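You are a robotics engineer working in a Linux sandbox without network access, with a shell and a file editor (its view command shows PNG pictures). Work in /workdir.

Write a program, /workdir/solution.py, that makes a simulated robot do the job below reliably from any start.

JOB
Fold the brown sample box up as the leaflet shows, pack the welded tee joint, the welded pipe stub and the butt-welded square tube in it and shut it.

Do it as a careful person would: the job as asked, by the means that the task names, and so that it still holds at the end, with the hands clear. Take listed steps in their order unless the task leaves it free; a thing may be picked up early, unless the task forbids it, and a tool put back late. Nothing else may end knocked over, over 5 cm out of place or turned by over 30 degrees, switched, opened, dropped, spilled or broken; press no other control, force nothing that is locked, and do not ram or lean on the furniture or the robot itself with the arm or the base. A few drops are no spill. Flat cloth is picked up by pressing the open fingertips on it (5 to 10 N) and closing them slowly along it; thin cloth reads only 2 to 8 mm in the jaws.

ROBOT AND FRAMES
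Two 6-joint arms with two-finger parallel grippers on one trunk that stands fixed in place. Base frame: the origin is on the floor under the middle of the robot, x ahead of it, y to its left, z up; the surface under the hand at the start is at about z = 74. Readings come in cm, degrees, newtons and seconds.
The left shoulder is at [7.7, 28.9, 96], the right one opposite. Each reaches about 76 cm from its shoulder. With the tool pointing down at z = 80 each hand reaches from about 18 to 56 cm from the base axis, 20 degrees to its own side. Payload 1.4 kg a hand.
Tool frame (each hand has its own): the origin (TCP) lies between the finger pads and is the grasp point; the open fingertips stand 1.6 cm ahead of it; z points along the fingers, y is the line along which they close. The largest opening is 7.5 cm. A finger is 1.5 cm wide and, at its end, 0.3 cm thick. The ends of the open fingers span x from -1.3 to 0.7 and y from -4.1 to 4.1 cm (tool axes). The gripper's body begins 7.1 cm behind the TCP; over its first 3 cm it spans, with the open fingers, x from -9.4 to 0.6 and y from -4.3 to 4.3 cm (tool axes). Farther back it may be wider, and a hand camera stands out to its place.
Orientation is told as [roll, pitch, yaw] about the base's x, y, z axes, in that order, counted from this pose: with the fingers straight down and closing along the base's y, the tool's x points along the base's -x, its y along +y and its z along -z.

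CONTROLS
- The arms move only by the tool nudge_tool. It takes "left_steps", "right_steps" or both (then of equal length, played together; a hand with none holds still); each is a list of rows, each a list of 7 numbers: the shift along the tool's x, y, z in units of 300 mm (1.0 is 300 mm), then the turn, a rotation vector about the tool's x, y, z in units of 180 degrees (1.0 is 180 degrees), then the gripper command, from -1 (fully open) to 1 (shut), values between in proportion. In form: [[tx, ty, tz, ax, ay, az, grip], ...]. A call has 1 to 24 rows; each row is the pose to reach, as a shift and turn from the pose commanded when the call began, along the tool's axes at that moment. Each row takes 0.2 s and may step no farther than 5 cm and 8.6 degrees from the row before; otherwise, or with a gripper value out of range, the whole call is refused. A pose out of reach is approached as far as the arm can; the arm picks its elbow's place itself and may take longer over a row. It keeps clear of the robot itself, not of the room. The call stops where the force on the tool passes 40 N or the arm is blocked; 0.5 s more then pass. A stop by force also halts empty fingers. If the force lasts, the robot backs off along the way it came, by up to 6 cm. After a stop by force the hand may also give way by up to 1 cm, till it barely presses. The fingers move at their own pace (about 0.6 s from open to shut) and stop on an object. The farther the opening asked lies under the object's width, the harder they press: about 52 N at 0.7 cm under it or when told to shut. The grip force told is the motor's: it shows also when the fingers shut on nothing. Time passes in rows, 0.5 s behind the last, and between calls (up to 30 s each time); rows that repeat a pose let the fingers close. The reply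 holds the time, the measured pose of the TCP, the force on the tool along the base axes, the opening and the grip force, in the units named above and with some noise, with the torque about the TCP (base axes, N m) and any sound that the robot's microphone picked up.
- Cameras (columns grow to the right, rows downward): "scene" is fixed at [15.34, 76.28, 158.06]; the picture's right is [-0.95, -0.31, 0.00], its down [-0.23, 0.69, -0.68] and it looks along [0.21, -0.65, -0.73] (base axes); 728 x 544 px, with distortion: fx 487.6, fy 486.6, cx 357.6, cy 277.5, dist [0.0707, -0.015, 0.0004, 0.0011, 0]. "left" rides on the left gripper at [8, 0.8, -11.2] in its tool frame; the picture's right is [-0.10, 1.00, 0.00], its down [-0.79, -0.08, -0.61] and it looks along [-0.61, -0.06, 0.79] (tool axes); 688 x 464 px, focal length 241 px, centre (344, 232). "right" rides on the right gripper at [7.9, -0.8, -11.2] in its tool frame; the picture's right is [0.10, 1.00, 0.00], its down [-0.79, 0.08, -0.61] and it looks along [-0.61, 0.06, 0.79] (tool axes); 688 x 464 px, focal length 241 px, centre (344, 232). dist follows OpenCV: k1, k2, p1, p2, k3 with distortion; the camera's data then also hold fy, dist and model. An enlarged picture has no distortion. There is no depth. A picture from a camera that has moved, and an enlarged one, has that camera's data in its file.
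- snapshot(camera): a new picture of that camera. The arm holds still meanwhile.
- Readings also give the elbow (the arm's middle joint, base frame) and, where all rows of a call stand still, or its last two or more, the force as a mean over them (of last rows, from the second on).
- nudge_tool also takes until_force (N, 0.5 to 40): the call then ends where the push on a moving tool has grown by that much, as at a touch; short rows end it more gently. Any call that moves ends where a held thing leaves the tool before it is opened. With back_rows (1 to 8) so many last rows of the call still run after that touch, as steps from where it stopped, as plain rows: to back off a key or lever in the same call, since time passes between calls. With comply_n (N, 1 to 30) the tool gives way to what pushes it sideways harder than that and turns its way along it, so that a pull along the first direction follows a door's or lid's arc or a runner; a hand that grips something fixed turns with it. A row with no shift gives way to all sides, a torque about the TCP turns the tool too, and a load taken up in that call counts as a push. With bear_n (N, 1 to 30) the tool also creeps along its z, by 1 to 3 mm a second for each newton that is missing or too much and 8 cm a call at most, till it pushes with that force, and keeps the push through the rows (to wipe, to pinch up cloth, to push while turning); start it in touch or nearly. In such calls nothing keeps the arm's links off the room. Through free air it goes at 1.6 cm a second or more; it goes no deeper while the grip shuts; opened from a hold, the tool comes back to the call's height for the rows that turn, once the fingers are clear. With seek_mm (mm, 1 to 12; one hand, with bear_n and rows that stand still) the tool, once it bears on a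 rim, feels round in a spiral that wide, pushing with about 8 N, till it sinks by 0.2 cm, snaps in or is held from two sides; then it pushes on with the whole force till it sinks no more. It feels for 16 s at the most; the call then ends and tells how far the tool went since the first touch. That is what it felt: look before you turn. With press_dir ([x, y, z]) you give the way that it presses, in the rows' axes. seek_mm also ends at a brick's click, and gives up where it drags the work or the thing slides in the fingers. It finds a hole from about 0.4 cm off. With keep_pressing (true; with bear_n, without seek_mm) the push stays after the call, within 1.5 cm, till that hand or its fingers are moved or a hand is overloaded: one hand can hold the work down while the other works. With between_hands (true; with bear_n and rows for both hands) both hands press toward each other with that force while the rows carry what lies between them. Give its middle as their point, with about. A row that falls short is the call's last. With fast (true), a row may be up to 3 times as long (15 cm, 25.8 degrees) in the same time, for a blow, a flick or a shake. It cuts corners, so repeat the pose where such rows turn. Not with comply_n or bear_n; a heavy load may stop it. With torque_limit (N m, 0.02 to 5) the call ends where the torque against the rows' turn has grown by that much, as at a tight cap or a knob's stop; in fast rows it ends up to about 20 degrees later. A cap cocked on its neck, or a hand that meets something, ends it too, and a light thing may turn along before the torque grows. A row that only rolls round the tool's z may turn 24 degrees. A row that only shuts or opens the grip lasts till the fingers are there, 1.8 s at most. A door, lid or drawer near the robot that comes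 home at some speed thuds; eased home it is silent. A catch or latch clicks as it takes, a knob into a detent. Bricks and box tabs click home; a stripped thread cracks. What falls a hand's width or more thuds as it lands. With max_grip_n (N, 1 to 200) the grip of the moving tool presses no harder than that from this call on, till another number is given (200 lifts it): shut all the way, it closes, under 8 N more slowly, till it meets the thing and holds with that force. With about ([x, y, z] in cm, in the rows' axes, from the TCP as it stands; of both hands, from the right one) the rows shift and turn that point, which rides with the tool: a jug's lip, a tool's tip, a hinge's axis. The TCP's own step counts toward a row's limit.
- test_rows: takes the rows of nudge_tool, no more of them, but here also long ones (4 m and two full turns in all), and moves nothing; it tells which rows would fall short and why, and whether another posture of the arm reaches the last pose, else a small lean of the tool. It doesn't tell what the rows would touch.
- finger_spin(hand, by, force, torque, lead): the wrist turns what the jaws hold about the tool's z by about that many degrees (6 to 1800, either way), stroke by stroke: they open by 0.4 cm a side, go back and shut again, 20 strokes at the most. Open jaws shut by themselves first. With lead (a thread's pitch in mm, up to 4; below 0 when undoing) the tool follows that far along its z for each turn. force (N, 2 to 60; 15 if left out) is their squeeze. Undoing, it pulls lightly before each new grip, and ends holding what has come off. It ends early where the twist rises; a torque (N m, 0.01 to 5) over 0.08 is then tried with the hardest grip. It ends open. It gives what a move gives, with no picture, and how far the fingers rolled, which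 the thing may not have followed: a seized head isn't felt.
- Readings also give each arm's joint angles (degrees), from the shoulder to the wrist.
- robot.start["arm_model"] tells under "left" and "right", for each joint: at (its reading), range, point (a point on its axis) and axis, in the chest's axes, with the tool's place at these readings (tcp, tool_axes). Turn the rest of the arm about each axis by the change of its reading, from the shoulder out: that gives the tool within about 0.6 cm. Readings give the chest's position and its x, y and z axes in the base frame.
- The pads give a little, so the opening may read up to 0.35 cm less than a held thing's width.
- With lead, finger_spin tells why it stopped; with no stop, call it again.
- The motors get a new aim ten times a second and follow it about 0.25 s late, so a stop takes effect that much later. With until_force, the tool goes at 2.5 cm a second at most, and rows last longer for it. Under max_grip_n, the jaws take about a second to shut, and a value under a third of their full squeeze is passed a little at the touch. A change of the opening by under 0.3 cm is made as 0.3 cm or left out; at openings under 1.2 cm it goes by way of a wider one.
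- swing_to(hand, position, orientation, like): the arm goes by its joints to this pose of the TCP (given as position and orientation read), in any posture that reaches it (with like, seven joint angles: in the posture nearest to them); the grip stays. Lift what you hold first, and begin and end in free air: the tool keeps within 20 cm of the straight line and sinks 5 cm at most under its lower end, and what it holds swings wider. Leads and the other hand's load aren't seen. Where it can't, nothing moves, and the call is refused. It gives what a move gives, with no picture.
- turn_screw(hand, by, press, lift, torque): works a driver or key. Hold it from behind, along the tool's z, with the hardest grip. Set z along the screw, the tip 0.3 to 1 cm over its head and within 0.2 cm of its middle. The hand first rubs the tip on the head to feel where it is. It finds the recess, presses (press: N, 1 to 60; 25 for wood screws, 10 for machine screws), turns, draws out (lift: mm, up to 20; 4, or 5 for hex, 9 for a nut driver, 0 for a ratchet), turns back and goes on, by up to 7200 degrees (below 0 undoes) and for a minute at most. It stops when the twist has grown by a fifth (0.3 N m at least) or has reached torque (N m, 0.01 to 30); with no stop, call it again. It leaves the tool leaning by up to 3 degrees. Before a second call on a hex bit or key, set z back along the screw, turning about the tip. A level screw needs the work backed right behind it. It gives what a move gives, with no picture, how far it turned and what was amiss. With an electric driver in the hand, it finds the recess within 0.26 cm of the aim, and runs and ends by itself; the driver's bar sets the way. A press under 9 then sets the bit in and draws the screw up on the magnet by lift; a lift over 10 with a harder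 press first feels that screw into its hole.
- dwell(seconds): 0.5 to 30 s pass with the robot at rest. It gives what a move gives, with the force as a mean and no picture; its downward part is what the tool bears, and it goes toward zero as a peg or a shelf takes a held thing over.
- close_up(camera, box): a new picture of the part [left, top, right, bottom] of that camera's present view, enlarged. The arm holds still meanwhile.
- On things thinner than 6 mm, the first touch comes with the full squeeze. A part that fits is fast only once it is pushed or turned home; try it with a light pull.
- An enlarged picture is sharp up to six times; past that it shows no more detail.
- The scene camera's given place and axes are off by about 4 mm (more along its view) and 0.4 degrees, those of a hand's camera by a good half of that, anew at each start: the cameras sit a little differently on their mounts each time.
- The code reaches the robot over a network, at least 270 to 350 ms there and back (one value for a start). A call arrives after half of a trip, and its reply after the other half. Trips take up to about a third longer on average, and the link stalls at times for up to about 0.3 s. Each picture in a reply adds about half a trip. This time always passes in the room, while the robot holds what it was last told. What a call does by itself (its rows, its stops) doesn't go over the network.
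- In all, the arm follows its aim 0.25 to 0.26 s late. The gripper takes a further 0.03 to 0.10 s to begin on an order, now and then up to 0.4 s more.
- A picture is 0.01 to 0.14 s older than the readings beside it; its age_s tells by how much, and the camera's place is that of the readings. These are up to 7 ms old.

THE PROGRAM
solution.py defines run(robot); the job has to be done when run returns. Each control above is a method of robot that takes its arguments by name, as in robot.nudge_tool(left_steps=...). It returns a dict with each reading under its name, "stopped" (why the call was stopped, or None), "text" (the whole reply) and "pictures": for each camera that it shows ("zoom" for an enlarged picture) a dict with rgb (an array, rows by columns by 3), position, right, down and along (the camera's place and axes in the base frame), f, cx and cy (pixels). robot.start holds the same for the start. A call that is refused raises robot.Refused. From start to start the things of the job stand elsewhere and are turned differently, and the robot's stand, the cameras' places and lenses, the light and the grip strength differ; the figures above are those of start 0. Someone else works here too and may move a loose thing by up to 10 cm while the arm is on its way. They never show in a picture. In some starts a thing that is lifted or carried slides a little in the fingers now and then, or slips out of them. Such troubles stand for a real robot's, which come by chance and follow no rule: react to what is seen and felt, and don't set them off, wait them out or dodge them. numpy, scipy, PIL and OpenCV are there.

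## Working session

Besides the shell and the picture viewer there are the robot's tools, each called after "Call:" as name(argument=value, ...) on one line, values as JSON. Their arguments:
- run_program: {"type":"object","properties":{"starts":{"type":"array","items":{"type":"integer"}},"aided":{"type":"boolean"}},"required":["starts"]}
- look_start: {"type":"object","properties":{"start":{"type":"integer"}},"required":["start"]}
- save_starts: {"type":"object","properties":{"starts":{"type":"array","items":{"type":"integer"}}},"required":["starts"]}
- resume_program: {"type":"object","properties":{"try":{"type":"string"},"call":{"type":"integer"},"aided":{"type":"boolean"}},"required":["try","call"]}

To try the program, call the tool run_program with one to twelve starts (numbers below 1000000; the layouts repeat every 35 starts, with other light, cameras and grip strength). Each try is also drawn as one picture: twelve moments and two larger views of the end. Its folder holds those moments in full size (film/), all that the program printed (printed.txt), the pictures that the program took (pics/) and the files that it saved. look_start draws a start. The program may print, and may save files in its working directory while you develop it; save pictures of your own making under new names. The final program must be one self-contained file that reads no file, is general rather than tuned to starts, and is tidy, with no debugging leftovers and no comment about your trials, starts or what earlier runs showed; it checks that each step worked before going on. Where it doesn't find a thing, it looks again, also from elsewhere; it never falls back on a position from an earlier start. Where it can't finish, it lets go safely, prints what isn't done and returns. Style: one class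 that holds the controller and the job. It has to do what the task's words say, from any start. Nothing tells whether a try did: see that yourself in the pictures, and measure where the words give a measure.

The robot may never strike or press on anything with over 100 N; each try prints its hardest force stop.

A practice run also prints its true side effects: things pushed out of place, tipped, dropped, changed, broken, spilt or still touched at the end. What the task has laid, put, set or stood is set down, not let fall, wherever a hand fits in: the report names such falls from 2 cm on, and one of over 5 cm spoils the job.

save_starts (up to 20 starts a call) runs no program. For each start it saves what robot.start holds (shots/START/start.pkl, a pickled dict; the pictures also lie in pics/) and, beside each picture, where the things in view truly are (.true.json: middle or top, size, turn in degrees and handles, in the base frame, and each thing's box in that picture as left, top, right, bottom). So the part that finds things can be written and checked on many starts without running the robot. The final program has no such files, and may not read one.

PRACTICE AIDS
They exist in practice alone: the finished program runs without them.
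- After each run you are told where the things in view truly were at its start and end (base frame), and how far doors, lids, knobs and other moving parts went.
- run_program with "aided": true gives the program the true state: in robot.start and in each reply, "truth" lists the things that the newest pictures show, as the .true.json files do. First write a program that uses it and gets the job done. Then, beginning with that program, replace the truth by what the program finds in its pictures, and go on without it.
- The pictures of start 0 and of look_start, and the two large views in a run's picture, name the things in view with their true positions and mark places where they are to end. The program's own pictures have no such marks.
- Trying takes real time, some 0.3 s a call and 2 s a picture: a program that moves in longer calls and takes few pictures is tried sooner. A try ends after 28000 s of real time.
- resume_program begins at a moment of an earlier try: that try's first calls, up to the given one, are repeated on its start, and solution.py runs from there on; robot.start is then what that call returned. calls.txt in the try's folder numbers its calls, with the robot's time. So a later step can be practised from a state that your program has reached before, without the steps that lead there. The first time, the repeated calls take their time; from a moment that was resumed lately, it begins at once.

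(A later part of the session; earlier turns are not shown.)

```bash
cd /workdir && cat src/a_head.py src/b_arm.py
```

```text
"""Fold a flat mailer box, pack three welded samples in it and shut it.

Lengths are in cm, angles in degrees, forces in N. The box's own axes are u
(from its left side to its right side) and v (from its front towards the lid).
"""
from itertools import product
from types import SimpleNamespace

import cv2
import numpy as np
from scipy.ndimage import gaussian_filter1d, map_coordinates
from scipy.spatial.transform import Rotation

HANDS = ('left', 'right')
OTHER = {'left': 'right', 'right': 'left'}
SIGN = {'left': 1, 'right': -1}
X, Y, Z = np.eye(3)
DOWN = np.diag([-1., 1., -1.])            # tool axes at roll, pitch and yaw 0
TIP = np.array([0, 0, 1.6])               # fingertips in the tool frame
PAD = np.array([-.3, 0, 1.6])             # middle of their ends
OPEN = 7.5
TABLE, CARD = 74., .3
PLAN_CORNER, PLAN_SIZE = (5, -55), (80, 130)               # the part of the bench that is mapped

UPPER_ARM, FOREARM = 26.4, np.hypot(24.5, 6)
JOINT_RANGE = np.array([[-148, 173], [-88, 118], [2, 175], [-88, 88], [2, 178], [-118, 118.]])
PARKED = {'left': (-35, -20, 100, 80, 90, 0), 'right': (0, -20, 100, 80, 90, 0)}
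HULL = np.array([[-.3, 3, 1, 1], [-.3, -3, 1, 1], [0, 3.2, -8.4, 1.4], [0, -3.2, -8.4, 1.4],
                 [-8.3, 3.2, -8, 1.6], [-8.3, -3.2, -8, 1.6], [8.6, 0, -12, 2.4],
                 [-4.4, 0, -16.6, 4.5]])                   # balls (x, y, z, radius) round a hand
JOINT_STIFFNESS = np.array([80, 80, 80, 10, 10, 10.])      # N m per radian


def vec(*values):
    return np.array(values, float)


def unit(v):
    return np.asarray(v, float) / np.linalg.norm(v)


def cos(angle):
    return np.cos(np.radians(angle))


def sin(angle):
    return np.sin(np.radians(angle))


def atan2(y, x):
    return np.degrees(np.arctan2(y, x))


def wrap(angle, period=360):
    return (angle + period / 2) % period - period / 2


def rot(axis, angle=1.):
    """Rotation by the vector axis * angle."""
    return cv2.Rodrigues(np.radians(np.asarray(axis, float) * angle))[0]


def rotvec(R):
    return Rotation.from_matrix(R).as_rotvec(degrees=True)


def tool_axes(z, x):
    """Tool orientation with the fingers along z and the camera towards x."""
    z = unit(z)
    x = unit(x - (x @ z) * z)
    return np.stack([x, np.cross(z, x), z], 1)


def steps(a, b, size):
    """Evenly spaced values after a, up to and with b."""
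    return np.linspace(a, b, int(abs(b - a) / size) + 2)[1:]


def through(*corners, size=8):
    """Tuples that lead from corner to corner, with no value changing by more than `size`."""
    corners = np.array(corners, float)
    return [a + (b - a) * t for a, b in zip(corners, corners[1:])
            for t in steps(0, 1, size / max(size, abs(b - a).max()))]


def blank_panels():
    """The die cut: name -> (parent, point on the crease, outward direction, outline)."""
    def both(half):
        return half + [(-u, v) for u, v in half[::-1]]

    def flip(outline, su, sv=1):
        return [(su * u, sv * v) for u, v in outline]

    side = [(10.15, -8.45), (15.45, -8.45), (15.45, 8.45), (10.15, 8.45)]
    ear = [(10.5, 8.32), (15.3, 8.32), (15.3, 12.3), (14.35, 14.3), (10.5, 14.3)]
    wing = [(9.7, 14.5), (10.7, 14.8), (11.55, 15.4), (12.4, 16.3), (13.25, 17.6),
            (14.2, 19.6), (14.2, 27.9), (9.7, 29.55)]
    panels = {
        'base': (None, (0, 0), (0, 0), both([(10.15, -8.65), (10.15, 8.65)])),
        'front wall': ('base', (0, -8.65), (0, -1), both([(10.2, -14.), (10.2, -8.65)])),
        'wall top': ('front wall', (0, -13.96), (0, -1), both([(9.85, -14.64), (9.85, -13.96)])),
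        'inner wall': ('wall top', (0, -14.64), (0, -1), both([(9.6, -19.8), (9.85, -14.64)])),
        'back wall': ('base', (0, 8.65), (0, 1), both([(10.2, 8.65), (10.2, 14.)])),
        'lid': ('back wall', (0, 13.96), (0, 1), both([(9.7, 13.96), (9.7, 30.28)])),
        'lid flap': ('lid', (0, 30.28), (0, 1), both([(9.15, 30.28), (8.1, 34.8)]))}
    for name, su in (('left', -1), ('right', 1)):
        panels[f'{name} side'] = ('base', (su * 10.15, 0), (su, 0), flip(side, su))
        for end, sv in (('front', -1), ('back', 1)):
            panels[f'{name} {end} ear'] = (f'{name} side', (su * 12.9, sv * 8.32), (0, sv),
                                           flip(ear, su, sv))
        panels[f'{name} lid wing'] = ('lid', (su * 9.7, 23.7), (su, 0), flip(wing, su))
    return panels


PANELS = blank_panels()
NAMES = list(PANELS)
# Flaps that are taken by their edge: their length, and where along the crease that can be done.
FLAPS = {'left side': (5.3, (-5, 0, 5)), 'right side': (5.3, (-5, 0, 5)),
         'left lid wing': (4.5, (-1.5, 1.5)), 'right lid wing': (4.5, (-1.5, 1.5)),
         'lid flap': (4.52, (-3, 0, 3)), 'wall top': (5.84, (3.3,)), 'inner wall': (5.16, ())}

# Layout of the estimated state: each arm's errors (6 joints, foot, camera mount),
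# the scene camera's error, the box (x, y, yaw) and the angle of every crease.
ARM = {'left': np.arange(15), 'right': np.arange(15, 30)}
SCENE = np.arange(30, 36)
BOX = np.arange(36, 39)
CREASE = {name: 39 + i for i, name in enumerate(NAMES[1:])}
STATES = 39 + len(CREASE)


class Trouble(Exception):
    """A step did not work and cannot be made good."""


class BoxPacker:
    """The controller and the job."""

    def __init__(self, robot):
        self.robot = robot
        self.reply = start = robot.start
        self.command = {h: self.reading(h) for h in HANDS}
        self.jaws = {h: OPEN for h in HANDS}
        self.scene = {**start['pictures']['scene'], 'name': 'scene'}
        self.mount = {}
        for h in HANDS:
            p, R = self.command[h]
            picture = start['pictures'][h]
            self.mount[h] = (R.T @ (picture['position'] - p), R.T @ self.camera_axes(picture))
        self.state = np.zeros(STATES)
        spread = np.full(STATES, .2)
        for h in HANDS:
            spread[ARM[h]] = [.7, .7, .7, 4, 2.5, 2.5, 1.8, .8, .8, .2, .2, .2, .25, .25, .25]
        spread[SCENE] = [.4, .4, .4, .35, .35, .35]
        self.covariance = np.diag(spread ** 2)
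        self.leaflet, self.bench_edge, self.bench_end, self.parts = (57, 0, -15), 31, -38, []
        self.borders = [self.border(name) for name in NAMES]
        self.edges = self.edge_samples()
        self.carried_by = np.array([[self.hangs_on(a, b) for b in CREASE] for a in NAMES])

    # ------------------------------------------------------------------ kinematics

    @staticmethod
    def joints_for(hand, p, R):
        """Joint angles for tool poses, and how much reach is to spare."""
        s = SIGN[hand]
        x, y, z = np.moveaxis(p - R @ vec(4.4, 0, 16.63) - vec(6, 30 * s, 96), -1, 0)
        azimuth = atan2(y, x)
        ahead = cos(azimuth)[..., None] * R[..., 0, :] + sin(azimuth)[..., None] * R[..., 1, :]
        aside = cos(azimuth)[..., None] * R[..., 1, :] - sin(azimuth)[..., None] * R[..., 0, :]
        pitch = atan2(ahead[..., 2], -R[..., 2, 2])
        sideways = atan2(aside[..., 2], np.hypot(ahead[..., 2], R[..., 2, 2]))
        out, up = np.hypot(x, y) - 2 - 7.4 * sin(pitch), z + 7.4 * cos(pitch)
        span = np.hypot(out, up)
        bend = np.degrees(np.arccos(np.clip(
            (span ** 2 - UPPER_ARM ** 2 - FOREARM ** 2) / (2 * UPPER_ARM * FOREARM), -1, 1)))
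        shoulder = atan2(out, up) - atan2(FOREARM * sin(bend), UPPER_ARM + FOREARM * cos(bend))
        elbow = bend + atan2(6, 24.5)
        raised = cos(pitch) * R[..., 2, 0] - sin(pitch) * ahead[..., 0]
        roll = atan2(-cos(sideways) * aside[..., 0] - sin(sideways) * raised,
                     -cos(pitch) * ahead[..., 0] - sin(pitch) * R[..., 2, 0])
        q = np.stack([-s * azimuth, shoulder, elbow, 180 - pitch - shoulder - elbow,
                      90 + s * sideways, s * roll], -1)
        return q, UPPER_ARM + FOREARM - span

    @staticmethod
    def pose_for(hand, q):
        """Tool position and axes at these joint angles, with the joints' axes and places."""
        s = SIGN[hand]
        heading = rot(Z, -s * q[0])
        foot = vec(6, 30 * s, 96)
        shoulder = foot + 2 * heading[:, 0]
        elbow = shoulder + heading @ rot(Y, q[1]) @ (UPPER_ARM * Z)
        knuckle = elbow + heading @ rot(Y, q[1] + q[2] - 90) @ vec(24.5, 0, 6)
        link = heading @ rot(Y, q[1] + q[2] + q[3] - 180)
        wrist = knuckle - 7.4 * link[:, 2]
        R = link @ rot(X, s * (q[4] - 90)) @ rot(Z, s * q[5]) @ DOWN
        axes = np.array([-s * Z, *[heading[:, 1]] * 3, s * link[:, 0], -s * R[:, 2]])
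        places = np.array([foot, shoulder, elbow, knuckle, wrist, wrist])
        return wrist + 4.4 * R[:, 0] + 16.63 * R[:, 2], R, axes, places

    def reading(self, hand):
        angles = self.reply[f'{hand}_orientation']
        return (np.array(self.reply[f'{hand}_position']),
                Rotation.from_euler('xyz', angles, degrees=True).as_matrix() @ DOWN)

    def truly(self, hand, p, R, state=None):
        """Where the tool really is when it reads p and R."""
        errors = (self.state if state is None else state)[ARM[hand]]
        p, R, axes, places = self.pose_for(hand, self.joints_for(hand, p, R)[0] + errors[:6])
        return p + errors[6:9], R, axes, places + errors[6:9]

    def tool(self, hand):
        return self.truly(hand, *self.reading(hand))[:2]

    def point(self, hand, at=TIP):
        p, R = self.tool(hand)
        return p + R @ at

    def width(self, hand):
        return self.reply[f'{hand}_gripper_width']

    def aim(self, hand, point, R, at=TIP, push=None):
        """The command that puts the tool's point `at` on `point`, pushing with force `push`."""
        errors = self.state[ARM[hand]]
        q, spare = self.joints_for(hand, point - R @ at - errors[6:9], R)
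        if spare < 0:
            raise Trouble(f'the {hand} hand cannot reach {point.round()}')
        if push is not None:
            _, _, axes, places = self.pose_for(hand, q)
            torques = np.cross(axes, (point - errors[6:9] - places) / 100) @ push
            lead = np.degrees(torques / JOINT_STIFFNESS)
            offset = np.linalg.norm(self.pose_for(hand, q + lead)[0] - self.pose_for(hand, q)[0])
            q = q + lead * min(1, 11 / max(offset, 1))
        return self.pose_for(hand, q - errors[:6])[:2]

    def freedom(self, hand, p, R):
        """How far (degrees) a command is from the nearest joint limit."""
        q, spare = self.joints_for(hand, p, R)
        return min((q - JOINT_RANGE[:, 0]).min(), (JOINT_RANGE[:, 1] - q).min(), 8 * spare)

    def ease(self, hand, points, R):
        """Room (degrees; a cm counts four) that the arm has with its fingertips at these poses."""
        errors = self.state[ARM[hand]]
        p = points - R @ PAD
        q, spare = self.joints_for(hand, p - errors[6:9], R)
        q = q - errors[:6]
        joints = np.minimum(q - JOINT_RANGE[:, 0], JOINT_RANGE[:, 1] - q).min(-1)
        balls = p[..., None, :] + HULL[:, :3] @ np.swapaxes(R, -1, -2)
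        room = self.clearance(balls) - HULL[:, 3]
        bench = balls[..., 2:, 2] - HULL[2:, 3] - TABLE
        footing = np.where(points[..., 2] < TABLE + .5, points[..., 0] - self.bench_edge - 1, 9)
        return np.min([joints, 8 * spare, 4 * room.min(-1), 4 * bench.min(-1), 4 * footing], 0)

    def clearance(self, points):
        """Distance from the robot's own platform, the leaflet and the wall."""
        x, y, z = np.moveaxis(points, -1, 0)
        platform = np.hypot(np.maximum(x - 15, 0), np.maximum(abs(z - 89) - 3, 0))
        foot, slope, right_end = self.leaflet
        leaflet = np.maximum(foot + slope * y + .25 * (z - TABLE) - x, right_end - y)
        return np.min([platform, leaflet, y - self.bench_end], 0)

    def body(self, hand, p, R, width):
        """Balls (x, y, z, radius) that cover the hand, then the arm."""
        balls = [(x, side * (width / 2 + (1.6 - z) * .12), z, r) for side in (-1, 1)
                 for z, xs, r in ((1., (-.3,), .5), (-.2, (-1.2, 0), .6),
                                  (-1.6, (-2.3, -1.2, -.1), .75), (-3.1, (-3.4, -1.8, -.2), .9),
                                  (-4.7, (-4.7, -2.5, -.3), 1.05),
                                  (-6.3, (-8.3, -6.3, -4.3, -2.3, -.3), 1.2)) for x in xs]
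        balls += [(x, y, -8.6, 1.5) for x in (-8, -4.4, -.8) for y in (-3, 0, 3)]
        balls += [(-4.4, 0, z, 3.3) for z in (-11, -14, -17)] + [(-8.8, 0, -11, 2)]
        balls += [(x, 0, -12, .9) for x in (0, 2, 4, 6)] + [(8.6, 0, -12, 2.4)]
        balls = np.array(balls)
        p, R, axes, (_, shoulder, elbow, knuckle, wrist, _) = self.truly(hand, p, R)
        balls[:, :3] = balls[:, :3] @ R.T + p
        out = SIGN[hand] * axes[4]
        arm = [(*(wrist + 6 * out), 3.6), (*(.6 * knuckle + .4 * wrist + 4 * out), 3.4)]
        arm += [(*(elbow + (knuckle - elbow) * t), 4.) for t in (1, .8, .6, .4, .2)]
        arm += [(*(shoulder + (elbow - shoulder) * t), 4.5) for t in (1, .8, .55, .3)]
        return np.vstack([balls, arm])

    @staticmethod
    def gap(a, b):
        return (np.linalg.norm(a[:, None, :3] - b[None, :, :3], axis=2)
                - a[:, None, 3] - b[None, :, 3]).min()

    # ------------------------------------------------------------------ motion

    def call(self, name, **arguments):
        reply = getattr(self.robot, name)(**arguments)
        if 'left_position' in reply:
            self.reply = reply
        return reply

    def rows(self, hand, way, step, turn):
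        """Cut a way of (position, axes[, opening]) commands into short rows."""
        rows = []
        (p0, R0), w0 = self.command[hand], self.jaws[hand]
        for p, R, *opening in way:
            w = opening[0] if opening else w0
            spin = rotvec(R0.T @ R)
            n = max(1, int(np.ceil(max(np.linalg.norm(p - p0) / step,
                                       np.linalg.norm(spin) / turn) - 1e-6)))
            rows += [(p0 + (p - p0) * t, R0 @ rot(spin, t), w0 + (w - w0) * t)
                     for t in np.arange(1, n + 1) / n]
            p0, R0, w0 = p, R, w
        return rows

    def move(self, ways, step=3., turn=7., hold=0, **options):
        """Play one way for each hand named. Returns why it was stopped, or None."""
        rows = {h: self.rows(h, way, step, turn) for h, way in ways.items()}
        n = max(map(len, rows.values())) + hold
        rows = {h: r + r[-1:] * (n - len(r)) for h, r in rows.items()}
        for first in range(0, n, 24):
            arguments = dict(options)
            for h in rows:
                p0, R0 = self.command[h]
                arguments[f'{h}_steps'] = [
                    [*(R0.T @ (p - p0) / 30).tolist(), *(rotvec(R0.T @ R) / 180).tolist(),
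                     float(np.clip(1 - 2 * w / OPEN, -1, 1))]
                    for p, R, w in rows[h][first:first + 24]]
            reply = self.call('nudge_tool', **arguments)
            for h in rows:
                *self.command[h], self.jaws[h] = rows[h][first:first + 24][-1]
            stopped = reply['stopped'] or ('out of reach' if 'out of reach' in reply['text'] else None)
            if stopped:
                for h in rows:
                    self.command[h] = self.reading(h)
                if 'held thing left' not in stopped:
                    return stopped
                row = first + int(stopped.split('row ')[1].split()[0]) - 1
                return self.move({h: r[row:] for h, r in rows.items()},
                                 max(step, 3), max(turn, 7), **options)
        return None

    def set_jaws(self, hand, width, hold=3, **options):
        return self.move({hand: [(*self.command[hand], width)]}, hold=hold, **options)

    def by_joints(self, hand, start, goal):
        """Commands from one pose to another with all joints moving evenly."""
        a, b = self.joints_for(hand, *start)[0], self.joints_for(hand, *goal)[0]
        return [self.pose_for(hand, a + (b - a) * t)[:2]
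                for t in steps(0, 1, 7 / max(1, abs((b - a) * [1.4, 1, 1, 1, 1, 1]).max()))]

    def park(self, hand):
        goal = self.pose_for(hand, PARKED[hand])[:2]
        if np.linalg.norm(self.command[hand][0] - goal[0]) > 3:
            self.travel(hand, goal, OPEN)

    def travel(self, hand, goal, width=None):
        """Rise above the box, cross over and come down on the command `goal`."""
        height = max(self.corners()[:, 2].max() + 2.5, TABLE + 6)

        def lifted(p, R):
            low = (lambda b: (b[:, 2] - b[:, 3]).min())(self.body(hand, p, R, OPEN))
            return p + Z * max(0, height - low), R

        start, over = lifted(*self.command[hand]), lifted(*goal)
        width = self.jaws[hand] if width is None else width
        way = [start] + [(*lifted(*pose), width) for pose in self.by_joints(hand, start, over)]
        if self.move({hand: way + [goal]}, step=4.5, turn=8.4, hold=1):
            raise Trouble(f'the {hand} arm was stopped on its way')

    def settle(self, hand, goal):
        """Take out what the soft joints leave between the command and the reading."""
        p, R = self.reading(hand)
        command = self.command[hand]
        self.move({hand: [(command[0] + goal[0] - p, goal[1] @ R.T @ command[1])]}, hold=1)
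```

```bash
cd /workdir && cat src/c_see.py src/d_find.py
```

```text
    # ------------------------------------------------------------------ model of the box

    @staticmethod
    def border(name):
        """Corners, sides and outward normals of a panel's outline."""
        corners = np.array(PANELS[name][3], float)
        sides = np.roll(corners, -1, 0) - corners
        normals = sides[:, ::-1] * [1, -1] / np.linalg.norm(sides, axis=1)[:, None]
        return corners, sides, normals * np.sign(((corners - corners.mean(0)) * normals).sum())

    def within(self, panel, uv):
        corners, _, normals = self.borders[panel]
        return (uv @ normals.T < (corners * normals).sum(1)).all(-1)

    @staticmethod
    def hangs_on(name, ancestor):
        while name not in (None, ancestor):
            name = PANELS[name][0]
        return name is not None

    def edge_samples(self):
        """Rows (panel, u, v, outward u, outward v) along all cut edges."""
        samples = []
        for i, name in enumerate(NAMES):
            joined = [j for j, other in enumerate(NAMES)
                      if PANELS[other][0] == name or PANELS[name][0] == other]
            for corner, side, normal in zip(*self.borders[i]):
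                n = max(1, int(np.linalg.norm(side) / .6))
                for uv in corner + side * ((np.arange(n) + .5) / n)[:, None]:
                    if any(self.within(j, uv + .15 * normal) for j in joined):
                        continue
                    if name == 'inner wall' and normal[1] < -.9 and 3.9 < abs(uv[0]) < 7.3:
                        uv = uv + .25 * normal
                    samples.append((i, *uv, *normal))
        samples += [(0, s * u, -8 - .2 * t, 0, t)
                    for s in (-1, 1) for t in (-1, 1) for u in np.linspace(4.2, 7, 5)]
        return np.array(samples)

    def frames(self, state=None):
        """For each panel, the rotation and shift from the flat blank to the base frame."""
        state = self.state if state is None else state
        x, y, yaw = state[BOX]
        turns, shifts = [rot(Z, yaw)], [vec(x, y, TABLE + CARD / 2)]
        for name in NAMES[1:]:
            parent, crease, (du, dv), _ = PANELS[name]
            R, t = turns[NAMES.index(parent)], shifts[NAMES.index(parent)]
            fold, crease = rot((dv, -du, 0), state[CREASE[name]]), vec(*crease, 0)
            turns.append(R @ fold)
            shifts.append(R @ (crease - fold @ crease) + t)
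        return np.array(turns), np.array(shifts)

    def on(self, name, u, v, w=0.):
        """Base-frame place of the blank's point (u, v), w over the panel's middle plane."""
        turns, shifts = self.frames()
        return turns[NAMES.index(name)] @ vec(u, v, w) + shifts[NAMES.index(name)]

    def corners(self, state=None):
        return np.vstack([corners @ R[:, :2].T + t
                          for (corners, _, _), R, t in zip(self.borders, *self.frames(state))])

    def angle(self, name):
        return self.state[CREASE[name]]

    def expect(self, index, spread, value=None):
        """Forget what was known of some states, after the hands have moved them."""
        index = np.atleast_1d(index)
        self.covariance[index, :] = self.covariance[:, index] = 0
        self.covariance[index, index] = np.square(spread)
        if value is not None:
            self.state[index] = value

    def moved(self, by, creases=None):
        """The box may have slid so far, and these creases stand at about (angle, spread)."""
        self.covariance[BOX, BOX] += np.square([by, by, 3 * by])
        for name, (angle, spread) in (creases or {}).items():
            self.expect(CREASE[name], spread, angle)

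    def crossings(self, frames, eye, points):
        """For each panel, how far along eye -> point (1 at the point) the ray meets it."""
        found = np.full((len(NAMES), len(points)), np.inf)
        for i, (R, t) in enumerate(zip(*frames)):
            start, along = (eye - t) @ R, (points - eye) @ R
            s = -start[2] / np.where(abs(along[:, 2]) < 1e-9, 1e-9, along[:, 2])
            met = (s > 0) & self.within(i, start[:2] + along[:, :2] * s[:, None])
            found[i, met] = s[met]
        return found

    # ------------------------------------------------------------------ cameras

    @staticmethod
    def camera_axes(picture):
        return np.stack([picture['right'], picture['down'], picture['along']], 1)

    def camera(self, view, state=None):
        """The view with its camera's true place; 'twists' tells how each state moves that."""
        state = self.state if state is None else state
        name, twists = view['name'], np.zeros((STATES, 6))
        if name == 'scene':
            eye = view['position'] + state[SCENE[:3]]
            axes = rot(state[SCENE[3:]]) @ self.camera_axes(view)
            twists[SCENE] = self.free_twists(np.eye(3), eye)
        else:
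            offset, mount = self.mount[name]
            R = Rotation.from_matrix(self.camera_axes(view) @ mount.T).as_matrix()
            p, R, joints, places = self.truly(name, view['position'] - R @ offset, R, state)
            errors = state[ARM[name]]
            eye, axes = p + R @ (offset + errors[9:12]), R @ rot(errors[12:]) @ mount
            twists[ARM[name]] = np.vstack([self.twist(joints, places), np.eye(3, 6),
                                           self.free_twists(R.T, eye)])
            view = {**view, 'tool': (p, R)}
        return {**view, 'eye': eye, 'axes': axes, 'twists': twists}

    @staticmethod
    def twist(axis, through):
        """Velocity at the origin and spin of a turn by one degree."""
        return np.radians(np.concatenate([np.cross(through, axis), axis], -1))

    def free_twists(self, axes, centre):
        return np.vstack([np.c_[axes, np.zeros((3, 3))], self.twist(axes, centre)])

    @staticmethod
    def project(cam, points):
        local = (points - cam['eye']) @ cam['axes']
        x, y = local[..., 0] / local[..., 2], local[..., 1] / local[..., 2]
        if 'dist' in cam:
            k1, k2, p1, p2, k3 = cam['dist']
            r2 = x * x + y * y
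            gain = 1 + r2 * (k1 + r2 * (k2 + r2 * k3))
            x, y = (x * gain + 2 * p1 * x * y + p2 * (r2 + 2 * x * x),
                    y * gain + 2 * p2 * x * y + p1 * (r2 + 2 * y * y))
        return np.stack([cam['f'] * x + cam['cx'], cam.get('fy', cam['f']) * y + cam['cy']], -1)

    @staticmethod
    def rays(cam, pixels):
        xy = (pixels - vec(cam['cx'], cam['cy'])) / vec(cam['f'], cam.get('fy', cam['f']))
        if 'dist' in cam:
            xy = cv2.undistortPoints(xy.reshape(-1, 1, 2), np.eye(3),
                                     vec(*cam['dist'])).reshape(xy.shape)
        return xy @ cam['axes'][:, :2].T + cam['axes'][:, 2]

    def ground(self, cam, pixels, z=TABLE):
        rays = self.rays(cam, pixels)
        return cam['eye'] + rays * (z - cam['eye'][2]) / np.minimum(rays[..., 2:], -1e-3)

    @staticmethod
    def sample(image, pixels):
        return map_coordinates(image, [pixels[..., 1] - .5, pixels[..., 0] - .5],
                               order=1, mode='nearest')

    def clear_of_arms(self, cam):
        """Mask of the pixels that the robot's arms do not hide."""
        mask = np.ones(cam['rgb'].shape[:2], np.uint8)
        for hand in HANDS:
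            balls = self.body(hand, *self.reading(hand), self.width(hand))
            local = (balls[:, :3] - cam['eye']) @ cam['axes']
            ahead = local[:, 2] > np.maximum(2 * balls[:, 3], .5 * np.linalg.norm(local, axis=1))
            radii = cam['f'] * balls[ahead, 3] / local[ahead, 2]
            for pixel, radius in zip(self.project(cam, balls[ahead, :3]), radii):
                cv2.circle(mask, (int(pixel[0]), int(pixel[1])), int(radius), 0, -1)
        return mask

    def view(self, name, picture):
        """A picture with 'light' (log of red) and 'tone' (0 on card, -1 on the blue bench)."""
        view = {**picture, 'name': name, 'position': np.array(picture['position'])}
        view['clear'] = self.clear_of_arms(self.camera(view))
        rgb = cv2.GaussianBlur(picture['rgb'].astype(np.float32), (0, 0), .7) + 4
        warmth = cv2.GaussianBlur(np.log(rgb[..., 0] / rgb[..., 2]), (0, 0), .8)
        pixels = np.stack(np.meshgrid(np.arange(2., rgb.shape[1], 4),
                                      np.arange(2., rgb.shape[0], 4)), -1)
        spots = self.ground(self.camera(view), pixels)
        bench = ((abs(spots[..., 0] - 45) < 30) & (abs(spots[..., 1] - 15) < 55)
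                 & (rgb[2::4, 2::4].mean(2) > 55) & (view['clear'][2::4, 2::4] > 0))
        counts = np.histogram(warmth[2::4, 2::4][bench], 200, (-.7, 1.3))[0]
        counts = gaussian_filter1d(counts.astype(float), 3) + 1
        pairs = counts[94:164] * gaussian_filter1d(counts, 4)[30:100]
        card = .245 + np.argmax(pairs) / 100
        return {**view, 'light': np.log(rgb[..., 0]), 'tone': (warmth - card) / .64}

    def snapshot(self, name):
        return self.view(name, self.call('snapshot', camera=name)['pictures'][name])

    def close_up(self, points, margin=15):
        """The scene camera's enlarged picture of what lies round these points."""
        pixels = self.project(self.camera(self.scene), points)
        size = self.scene['rgb'].shape[1::-1]
        box = np.clip([pixels.min(0) - margin, pixels.max(0) + margin], 0, size)
        reply = self.call('close_up', camera='scene', box=box.astype(int).ravel().tolist())
        return self.view('scene', reply['pictures']['zoom'])

    # ------------------------------------------------------------------ fitting the model

    def placed(self, frames, edges, eye):
        """Edge samples on the face turned to the eye: points, outward and face normals."""
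        turns, shifts = (part[edges[:, 0].astype(int)] for part in frames)
        points = np.einsum('nij,nj->ni', turns[:, :, :2], edges[:, 1:3]) + shifts
        faces = turns[:, :, 2] * np.sign(((eye - points) * turns[:, :, 2]).sum(1))[:, None]
        return points + faces * CARD / 2, np.einsum('nij,nj->ni', turns[:, :, :2], edges[:, 3:]), faces

    def visible_edges(self, cam, frames, edges):
        """The samples in sight: rows, pixels, image normals, edge widths, and if card is behind."""
        points, outward, faces = self.placed(frames, edges, cam['eye'])
        depth = (points - cam['eye']) @ cam['axes'][:, 2]
        edges, points, outward, faces, depth = (
            a[depth > 4] for a in (edges, points, outward, faces, depth))
        pixels = self.project(cam, points)
        along = self.project(cam, points + .1 * np.cross(faces, outward)) - pixels
        normals = along[:, ::-1] * [1, -1] / np.linalg.norm(along, axis=1)[:, None]
        out = 10 * ((self.project(cam, points + .1 * outward) - pixels) * normals).sum(1)
        normals *= np.sign(out)[:, None]
        nearer = self.crossings(frames, cam['eye'], points - .1 * outward)
        nearer[edges[:, 0].astype(int), np.arange(len(edges))] = np.inf
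        keep = ((pixels > 4).all(1) & (pixels < vec(*cam['light'].shape[::-1]) - 4).all(1)
                & (abs(out) > 1.2) & ~(nearer < 1 - .25 / depth).any(0)
                & (self.sample(cam['clear'], pixels) > 0))
        edges, pixels, normals = edges[keep], pixels[keep], normals[keep]
        thick = np.maximum(3, CARD * cam['f'] / depth[keep]) + 1
        if not len(edges):
            return edges, pixels, normals, thick, np.zeros(0, bool)
        beyond = cam['eye'] + self.rays(cam, pixels + normals * (thick[:, None] + 1))
        return edges, pixels, normals, thick, np.isfinite(self.crossings(frames, cam['eye'], beyond)).any(0)

    def evidence(self, cam, pixels, normals, thick, on_card, offsets, sure):
        """How much the picture looks like a cut edge at these offsets along the normals."""
        def line(image, shift):
            reach = offsets + np.reshape(shift, (-1, 1))
            return self.sample(cam[image], pixels[:, None] + normals[:, None] * reach[..., None])

        drop = line('light', -.75) - line('light', .75)
        card, beyond = line('tone', -3) > -.3, line('tone', thick)
        bright = line('light', thick) - line('light', -3) > -.55
        free = card & ((beyond < -.75) | (sure & bright & (beyond < -.3)))
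        outline = free * (np.maximum(drop, 0) + .3 * (line('tone', -1) - line('tone', 1)))
        overlap = (card & (beyond > -.3) & sure) * np.maximum(drop, -.6 * drop)
        return np.where(on_card[:, None], overlap, outline)

    def slopes(self, cam, frames, edges, points, normals):
        """How the samples move along their image normals with each state and with the camera."""
        local = (points - cam['eye']) @ cam['axes']
        pull = np.c_[normals, -(normals * local[:, :2]).sum(1) / local[:, 2]]
        pull = cam['f'] / local[:, 2:] * pull @ cam['axes'].T
        wrench = np.c_[pull, np.cross(points, pull)]
        turns, shifts = frames
        slopes = -wrench @ cam['twists'].T
        slopes[:, BOX] = wrench @ self.free_twists(np.eye(3), shifts[0])[[0, 1, 5]].T
        hinges = np.array([self.twist(R @ vec(dv, -du, 0), R @ vec(*crease, 0) + t)
                           for R, t, (_, crease, (du, dv), _) in zip(turns, shifts, PANELS.values())])
        slopes[:, BOX[-1] + 1:] = wrench @ hinges[1:].T * self.carried_by[edges[:, 0].astype(int)]
        return np.c_[slopes, -wrench @ self.free_twists(np.eye(3), cam['eye']).T]

    def fit(self, view, state, covariance, samples):
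        """Pull the model's edges onto the picture's. Returns state, covariance, matches, tries."""
        shake = np.square([.05, .05, .05, .15, .15, .15]) * (.1 if view['name'] == 'scene' else 1)
        prior = np.diag(np.r_[np.zeros(STATES), shake])
        prior[:STATES, :STATES] = covariance
        stiffness, known = np.linalg.inv(prior), prior
        mean = guess = np.r_[state, np.zeros(6)]

        def model():
            cam = self.camera(view, guess)
            cam.update(eye=cam['eye'] + guess[-6:-3], axes=rot(guess[-3:]) @ cam['axes'])
            return cam, self.frames(guess)

        for doubt in (1, .5, .25, .1, .03, .01, 0, 0):
            cam, frames = model()
            edges, pixels, normals, thick, on_card = self.visible_edges(cam, frames, samples)
            if len(edges) < 6:
                return state, covariance, 0, 0
            J = self.slopes(cam, frames, edges, self.placed(frames, edges, cam['eye'])[0], normals)
            reach = np.minimum(2 + 2.5 * np.sqrt((J @ (known + doubt ** 2 * prior) * J).sum(1)), 45)
            offsets = reach[:, None] * np.linspace(-1, 1, int(np.clip(3 * reach.max(), 11, 91)))
            score = self.evidence(cam, pixels, normals, thick, on_card, offsets, reach[:, None] < 8)
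            near = np.minimum(score, .3 + .2 * score) * (1 - .5 * (offsets / reach[:, None]) ** 2)
            found = offsets[np.arange(len(edges)), np.argmax(near, 1)]
            offsets = found[:, None] + np.linspace(-1, 1, 9)
            score = self.evidence(cam, pixels, normals, thick, on_card, offsets, reach[:, None] < 8)
            peak = np.maximum(score - .8 * score.max(1)[:, None], 1e-9)
            targets = pixels + normals * ((offsets * peak).sum(1) / peak.sum(1))[:, None]
            trust = (score.max(1) > .05) * np.clip(score.max(1) / .2, 0, 1) * np.where(on_card, .5, 1)
            for narrowing in (2, 4, 6):
                points = self.placed(frames, edges, cam['eye'])[0]
                miss = ((self.project(cam, points) - targets) * normals).sum(1)
                J = self.slopes(cam, frames, edges, points, normals)
                scale = np.maximum(.8, reach / narrowing)
                weight = trust / (1 + (miss / scale) ** 2) ** 2 / (2 * scale) ** 2
                known = np.linalg.inv(stiffness + J.T @ (J * weight[:, None]))
                guess = guess - known @ (J.T @ (weight * miss) + stiffness @ (guess - mean))
                cam, frames = model()
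        matches = int(((trust > 0) & (abs(miss) < 1.3)).sum())
        return guess[:STATES], known[:STATES, :STATES], matches, len(edges)

    def outline(self, cam, frames, shrink=1):
        """Mask of the pixels that the model's card covers."""
        mask = np.zeros(cam['light'][::shrink, ::shrink].shape, np.uint8)
        for (corners, _, _), R, t in zip(self.borders, *frames):
            ring = corners @ R[:, :2].T + t
            ring = (ring[:, None] + (np.roll(ring, -1, 0) - ring)[:, None]
                    * np.arange(0, 1, .1)[:, None]).reshape(-1, 3)
            ring = ring[(ring - cam['eye']) @ cam['axes'][:, 2] > 2]
            if len(ring) > 2:
                pixels = (self.project(cam, ring) - .5) / shrink
                cv2.fillPoly(mask, [np.round(16 * pixels).astype(np.int32)], 1, shift=4)
        return mask

    def agreement(self, cam, frames):
        """The share of the bands just inside and outside the outline that look as they should."""
        mask = self.outline(cam, frames)
        inner = cv2.erode(mask, np.ones((5, 5))) - cv2.erode(mask, np.ones((13, 13)))
        outer = cv2.dilate(mask, np.ones((17, 17))) - cv2.dilate(mask, np.ones((9, 9)))
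        card = (cam['tone'] > -.2) & (cam['light'] > 4.3) & (cam['clear'] > 0)
        bench = (cam['tone'] < -.8) & (cam['clear'] > 0)
        right = card[inner > 0].sum() + bench[outer > 0].sum()
        return right / (1 + right + bench[inner > 0].sum() + card[outer > 0].sum())

    # ------------------------------------------------------------------ looking

    def find_fingertips(self, view):
        """Correct the hand camera's mount by where the fingertips show in its picture."""
        hand = view['name']
        depth = np.linspace(.15, 2, 8)
        ridge = np.c_[.45 + 0 * depth, .3 + .23 * depth, 1.6 - depth]
        end = np.c_[np.linspace(.3, -.8, 8), np.zeros(8), np.full(8, 1.6)]
        cap = np.c_[np.full(4, .5), np.linspace(.05, .25, 4), np.full(4, 1.55)]
        shifts = np.stack(np.meshgrid(*[np.arange(-13, 13.1, .5)] * 2), -1).reshape(-1, 2)
        for side in (-1, 1):
            cam = self.camera(view)
            p, R = cam['tool']
            lines = [p + (line + Y * self.width(hand) / 2) * [1, side, 1] @ R.T
                     for line in (ridge, end, cap)]
            lines = [self.project(cam, line) for line in lines]
            middle = np.vstack(lines[:2]).mean(0)
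            normals = [unit((line[-1] - line[0])[::-1] * [1, -1]) for line in lines]
            normals = np.vstack([[n * np.sign(n @ (line.mean(0) - middle))] * len(line)
                                 for n, line in zip(normals, lines)])
            pixels = np.vstack(lines) + shifts[:, None]
            contrast = (self.sample(cam['light'], pixels + normals)
                        - self.sample(cam['light'], pixels - normals))
            best = np.argmax(np.minimum(contrast, .3 + .3 * contrast).sum(1))
            if np.percentile(contrast[best], 20) < .12:
                continue
            tips = np.tile(p + R @ vec(.5, side * self.width(hand) / 2, 1.6), (2, 1))
            slopes = self.slopes(cam, self.frames(), np.zeros((2, 5)), tips, np.eye(2))
            J = np.zeros((2, STATES))
            J[:, ARM[hand][9:]] = slopes[:, ARM[hand][9:]]
            gain = self.covariance @ J.T @ np.linalg.inv(J @ self.covariance @ J.T + .5 * np.eye(2))
            self.state = self.state + gain @ shifts[best]
            self.covariance = self.covariance - gain @ J @ self.covariance

    def top_view(self, cam, image, z=TABLE):
        """The image laid on the bench, one pixel to a cm, with PLAN_CORNER at index (0, 0)."""
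        x, y = np.meshgrid(*map(np.arange, PLAN_SIZE), indexing='ij')
        points = np.stack([x, y, 0 * x], -1) + vec(*PLAN_CORNER, z)
        local = (points - cam['eye']) @ cam['axes']
        pixels = self.project(cam, points)
        seen = ((local[..., 2] > .5 * np.linalg.norm(local, axis=-1)) & (pixels > 0).all(-1)
                & (pixels < image.shape[::-1]).all(-1))
        return seen * self.sample(image, np.nan_to_num(pixels))

    def silhouette(self, cam, yaw):
        """The bench that the box would hide from a camera, as a plan centred on the box."""
        state, eye, shape = self.state.copy(), cam['eye'], np.zeros((81, 81), np.uint8)
        state[BOX[2]] = yaw
        for (corners, _, _), R, t in zip(self.borders, *self.frames(state)):
            ring = corners @ R[:, :2].T + t
            ring = eye + (ring - eye) * (eye[2] - TABLE) / np.maximum(eye[2] - ring[:, 2:], 4)
            cv2.fillPoly(shape, [np.int32(16 * (ring[:, 1::-1] - state[BOX][1::-1] + 40))], 1, shift=4)
        return np.float32(1.5 * shape - .5 * cv2.dilate(shape, np.ones((7, 7))))

    def search(self, views, turn):
        """Try the box's shape at every place on the bench, turned by up to `turn` either way."""
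        cams, votes = [self.camera(view) for view in views], []
        for cam in cams:
            card = (abs(cam['tone']) < .15) & (cam['light'] > 4.4)
            plan = self.top_view(cam, (card - 2. * (cam['tone'] < -.8)) * cam['clear'])
            votes.append(cv2.copyMakeBorder(np.float32(plan), *[40] * 4, cv2.BORDER_CONSTANT))
        best = (-np.inf,)
        for yaw in self.state[BOX[2]] + np.arange(-turn, turn, 3):
            scores = sum(cv2.matchTemplate(plan, self.silhouette(cam, yaw), cv2.TM_CCORR)
                         for cam, plan in zip(cams, votes))
            _, score, _, (j, i) = cv2.minMaxLoc(scores)
            best = max(best, (score, i + PLAN_CORNER[0], j + PLAN_CORNER[1], yaw))
        self.expect(BOX, [1.5, 1.5, 4], best[1:])

    def absorb(self, view, samples):
        """Fit the model to a picture, and keep the result if the picture bears it out."""
        state, covariance, matches, tries = self.fit(view, self.state, self.covariance, samples)
        good = matches >= max(6, .5 * tries)
        if good:
            self.state, self.covariance = state, covariance
        return matches * good

    def find_blank(self, views):
        self.search(views, 180)
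        return sum(self.absorb(view, self.edges) > 40 for view in views) >= 2

    def support(self, cams, state, samples):
        """How well the pictures show these edges where the state puts them."""
        frames, total = self.frames(state), 0
        for cam in cams:
            _, pixels, normals, thick, on_card = self.visible_edges(cam, frames, samples)
            if len(pixels):
                score = self.evidence(cam, pixels, normals, thick, on_card, np.arange(-2, 2.1, .5)[None], True)
                total += (np.minimum(score.max(1) / .2, 1) - np.where(on_card, .25, .4)).sum()
        return total

    def scan(self, cams, name, samples):
        """Try a crease at all the angles that it may have, and take the one that shows best."""
        index = CREASE[name]
        expected, spread = self.state[index], np.sqrt(self.covariance[index, index])
        angles = np.arange(max(-6, expected - 3 * spread), min(150, expected + 3 * spread), 2)
        scores = [self.support(cams, self.bent({name: a}), samples) for a in angles]
        scores = gaussian_filter1d(np.array(scores, float), .8) - 1.5 * ((angles - expected) / spread) ** 2
        self.expect(index, 3, angles[np.argmax(scores)])

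    def track(self, views):
        """Bring the model up to date: first the box's place, then each crease that was moved."""
        doubtful = np.diag(self.covariance)[BOX[-1] + 1:] > 3.5 ** 2

        def loose():
            return (self.carried_by & doubtful).any(1)[self.edges[:, 0].astype(int)]

        unknown = loose()
        matches = [self.absorb(view, self.edges[~unknown]) for view in views]
        cams = [self.camera(view) for view in views]
        for i in np.flatnonzero(doubtful):
            doubtful[i] = False
            own = self.carried_by[self.edges[:, 0].astype(int), i] & ~loose()
            self.scan(cams, NAMES[i + 1], self.edges[own])
        for view in views:
            self.absorb(view, self.edges[unknown])
        return matches

    def look(self, hand):
        """See where the box and its flaps are, and where the hand is beside them."""
        self.covariance[ARM[hand][:9], ARM[hand][:9]] += np.square([.05] * 3 + [.2] * 3 + [.08] * 3)
        views = [self.close_up(self.corners()), self.snapshot(hand)]
        before = self.state.copy(), self.covariance.copy()
        if sum(self.track(views)) < 50:
            self.state, self.covariance = before
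            views = [self.snapshot('scene'), views[1]]
            self.search(views, 45)
            if sum(self.track(views)) < 50:
                raise Trouble('the box is not seen')
```

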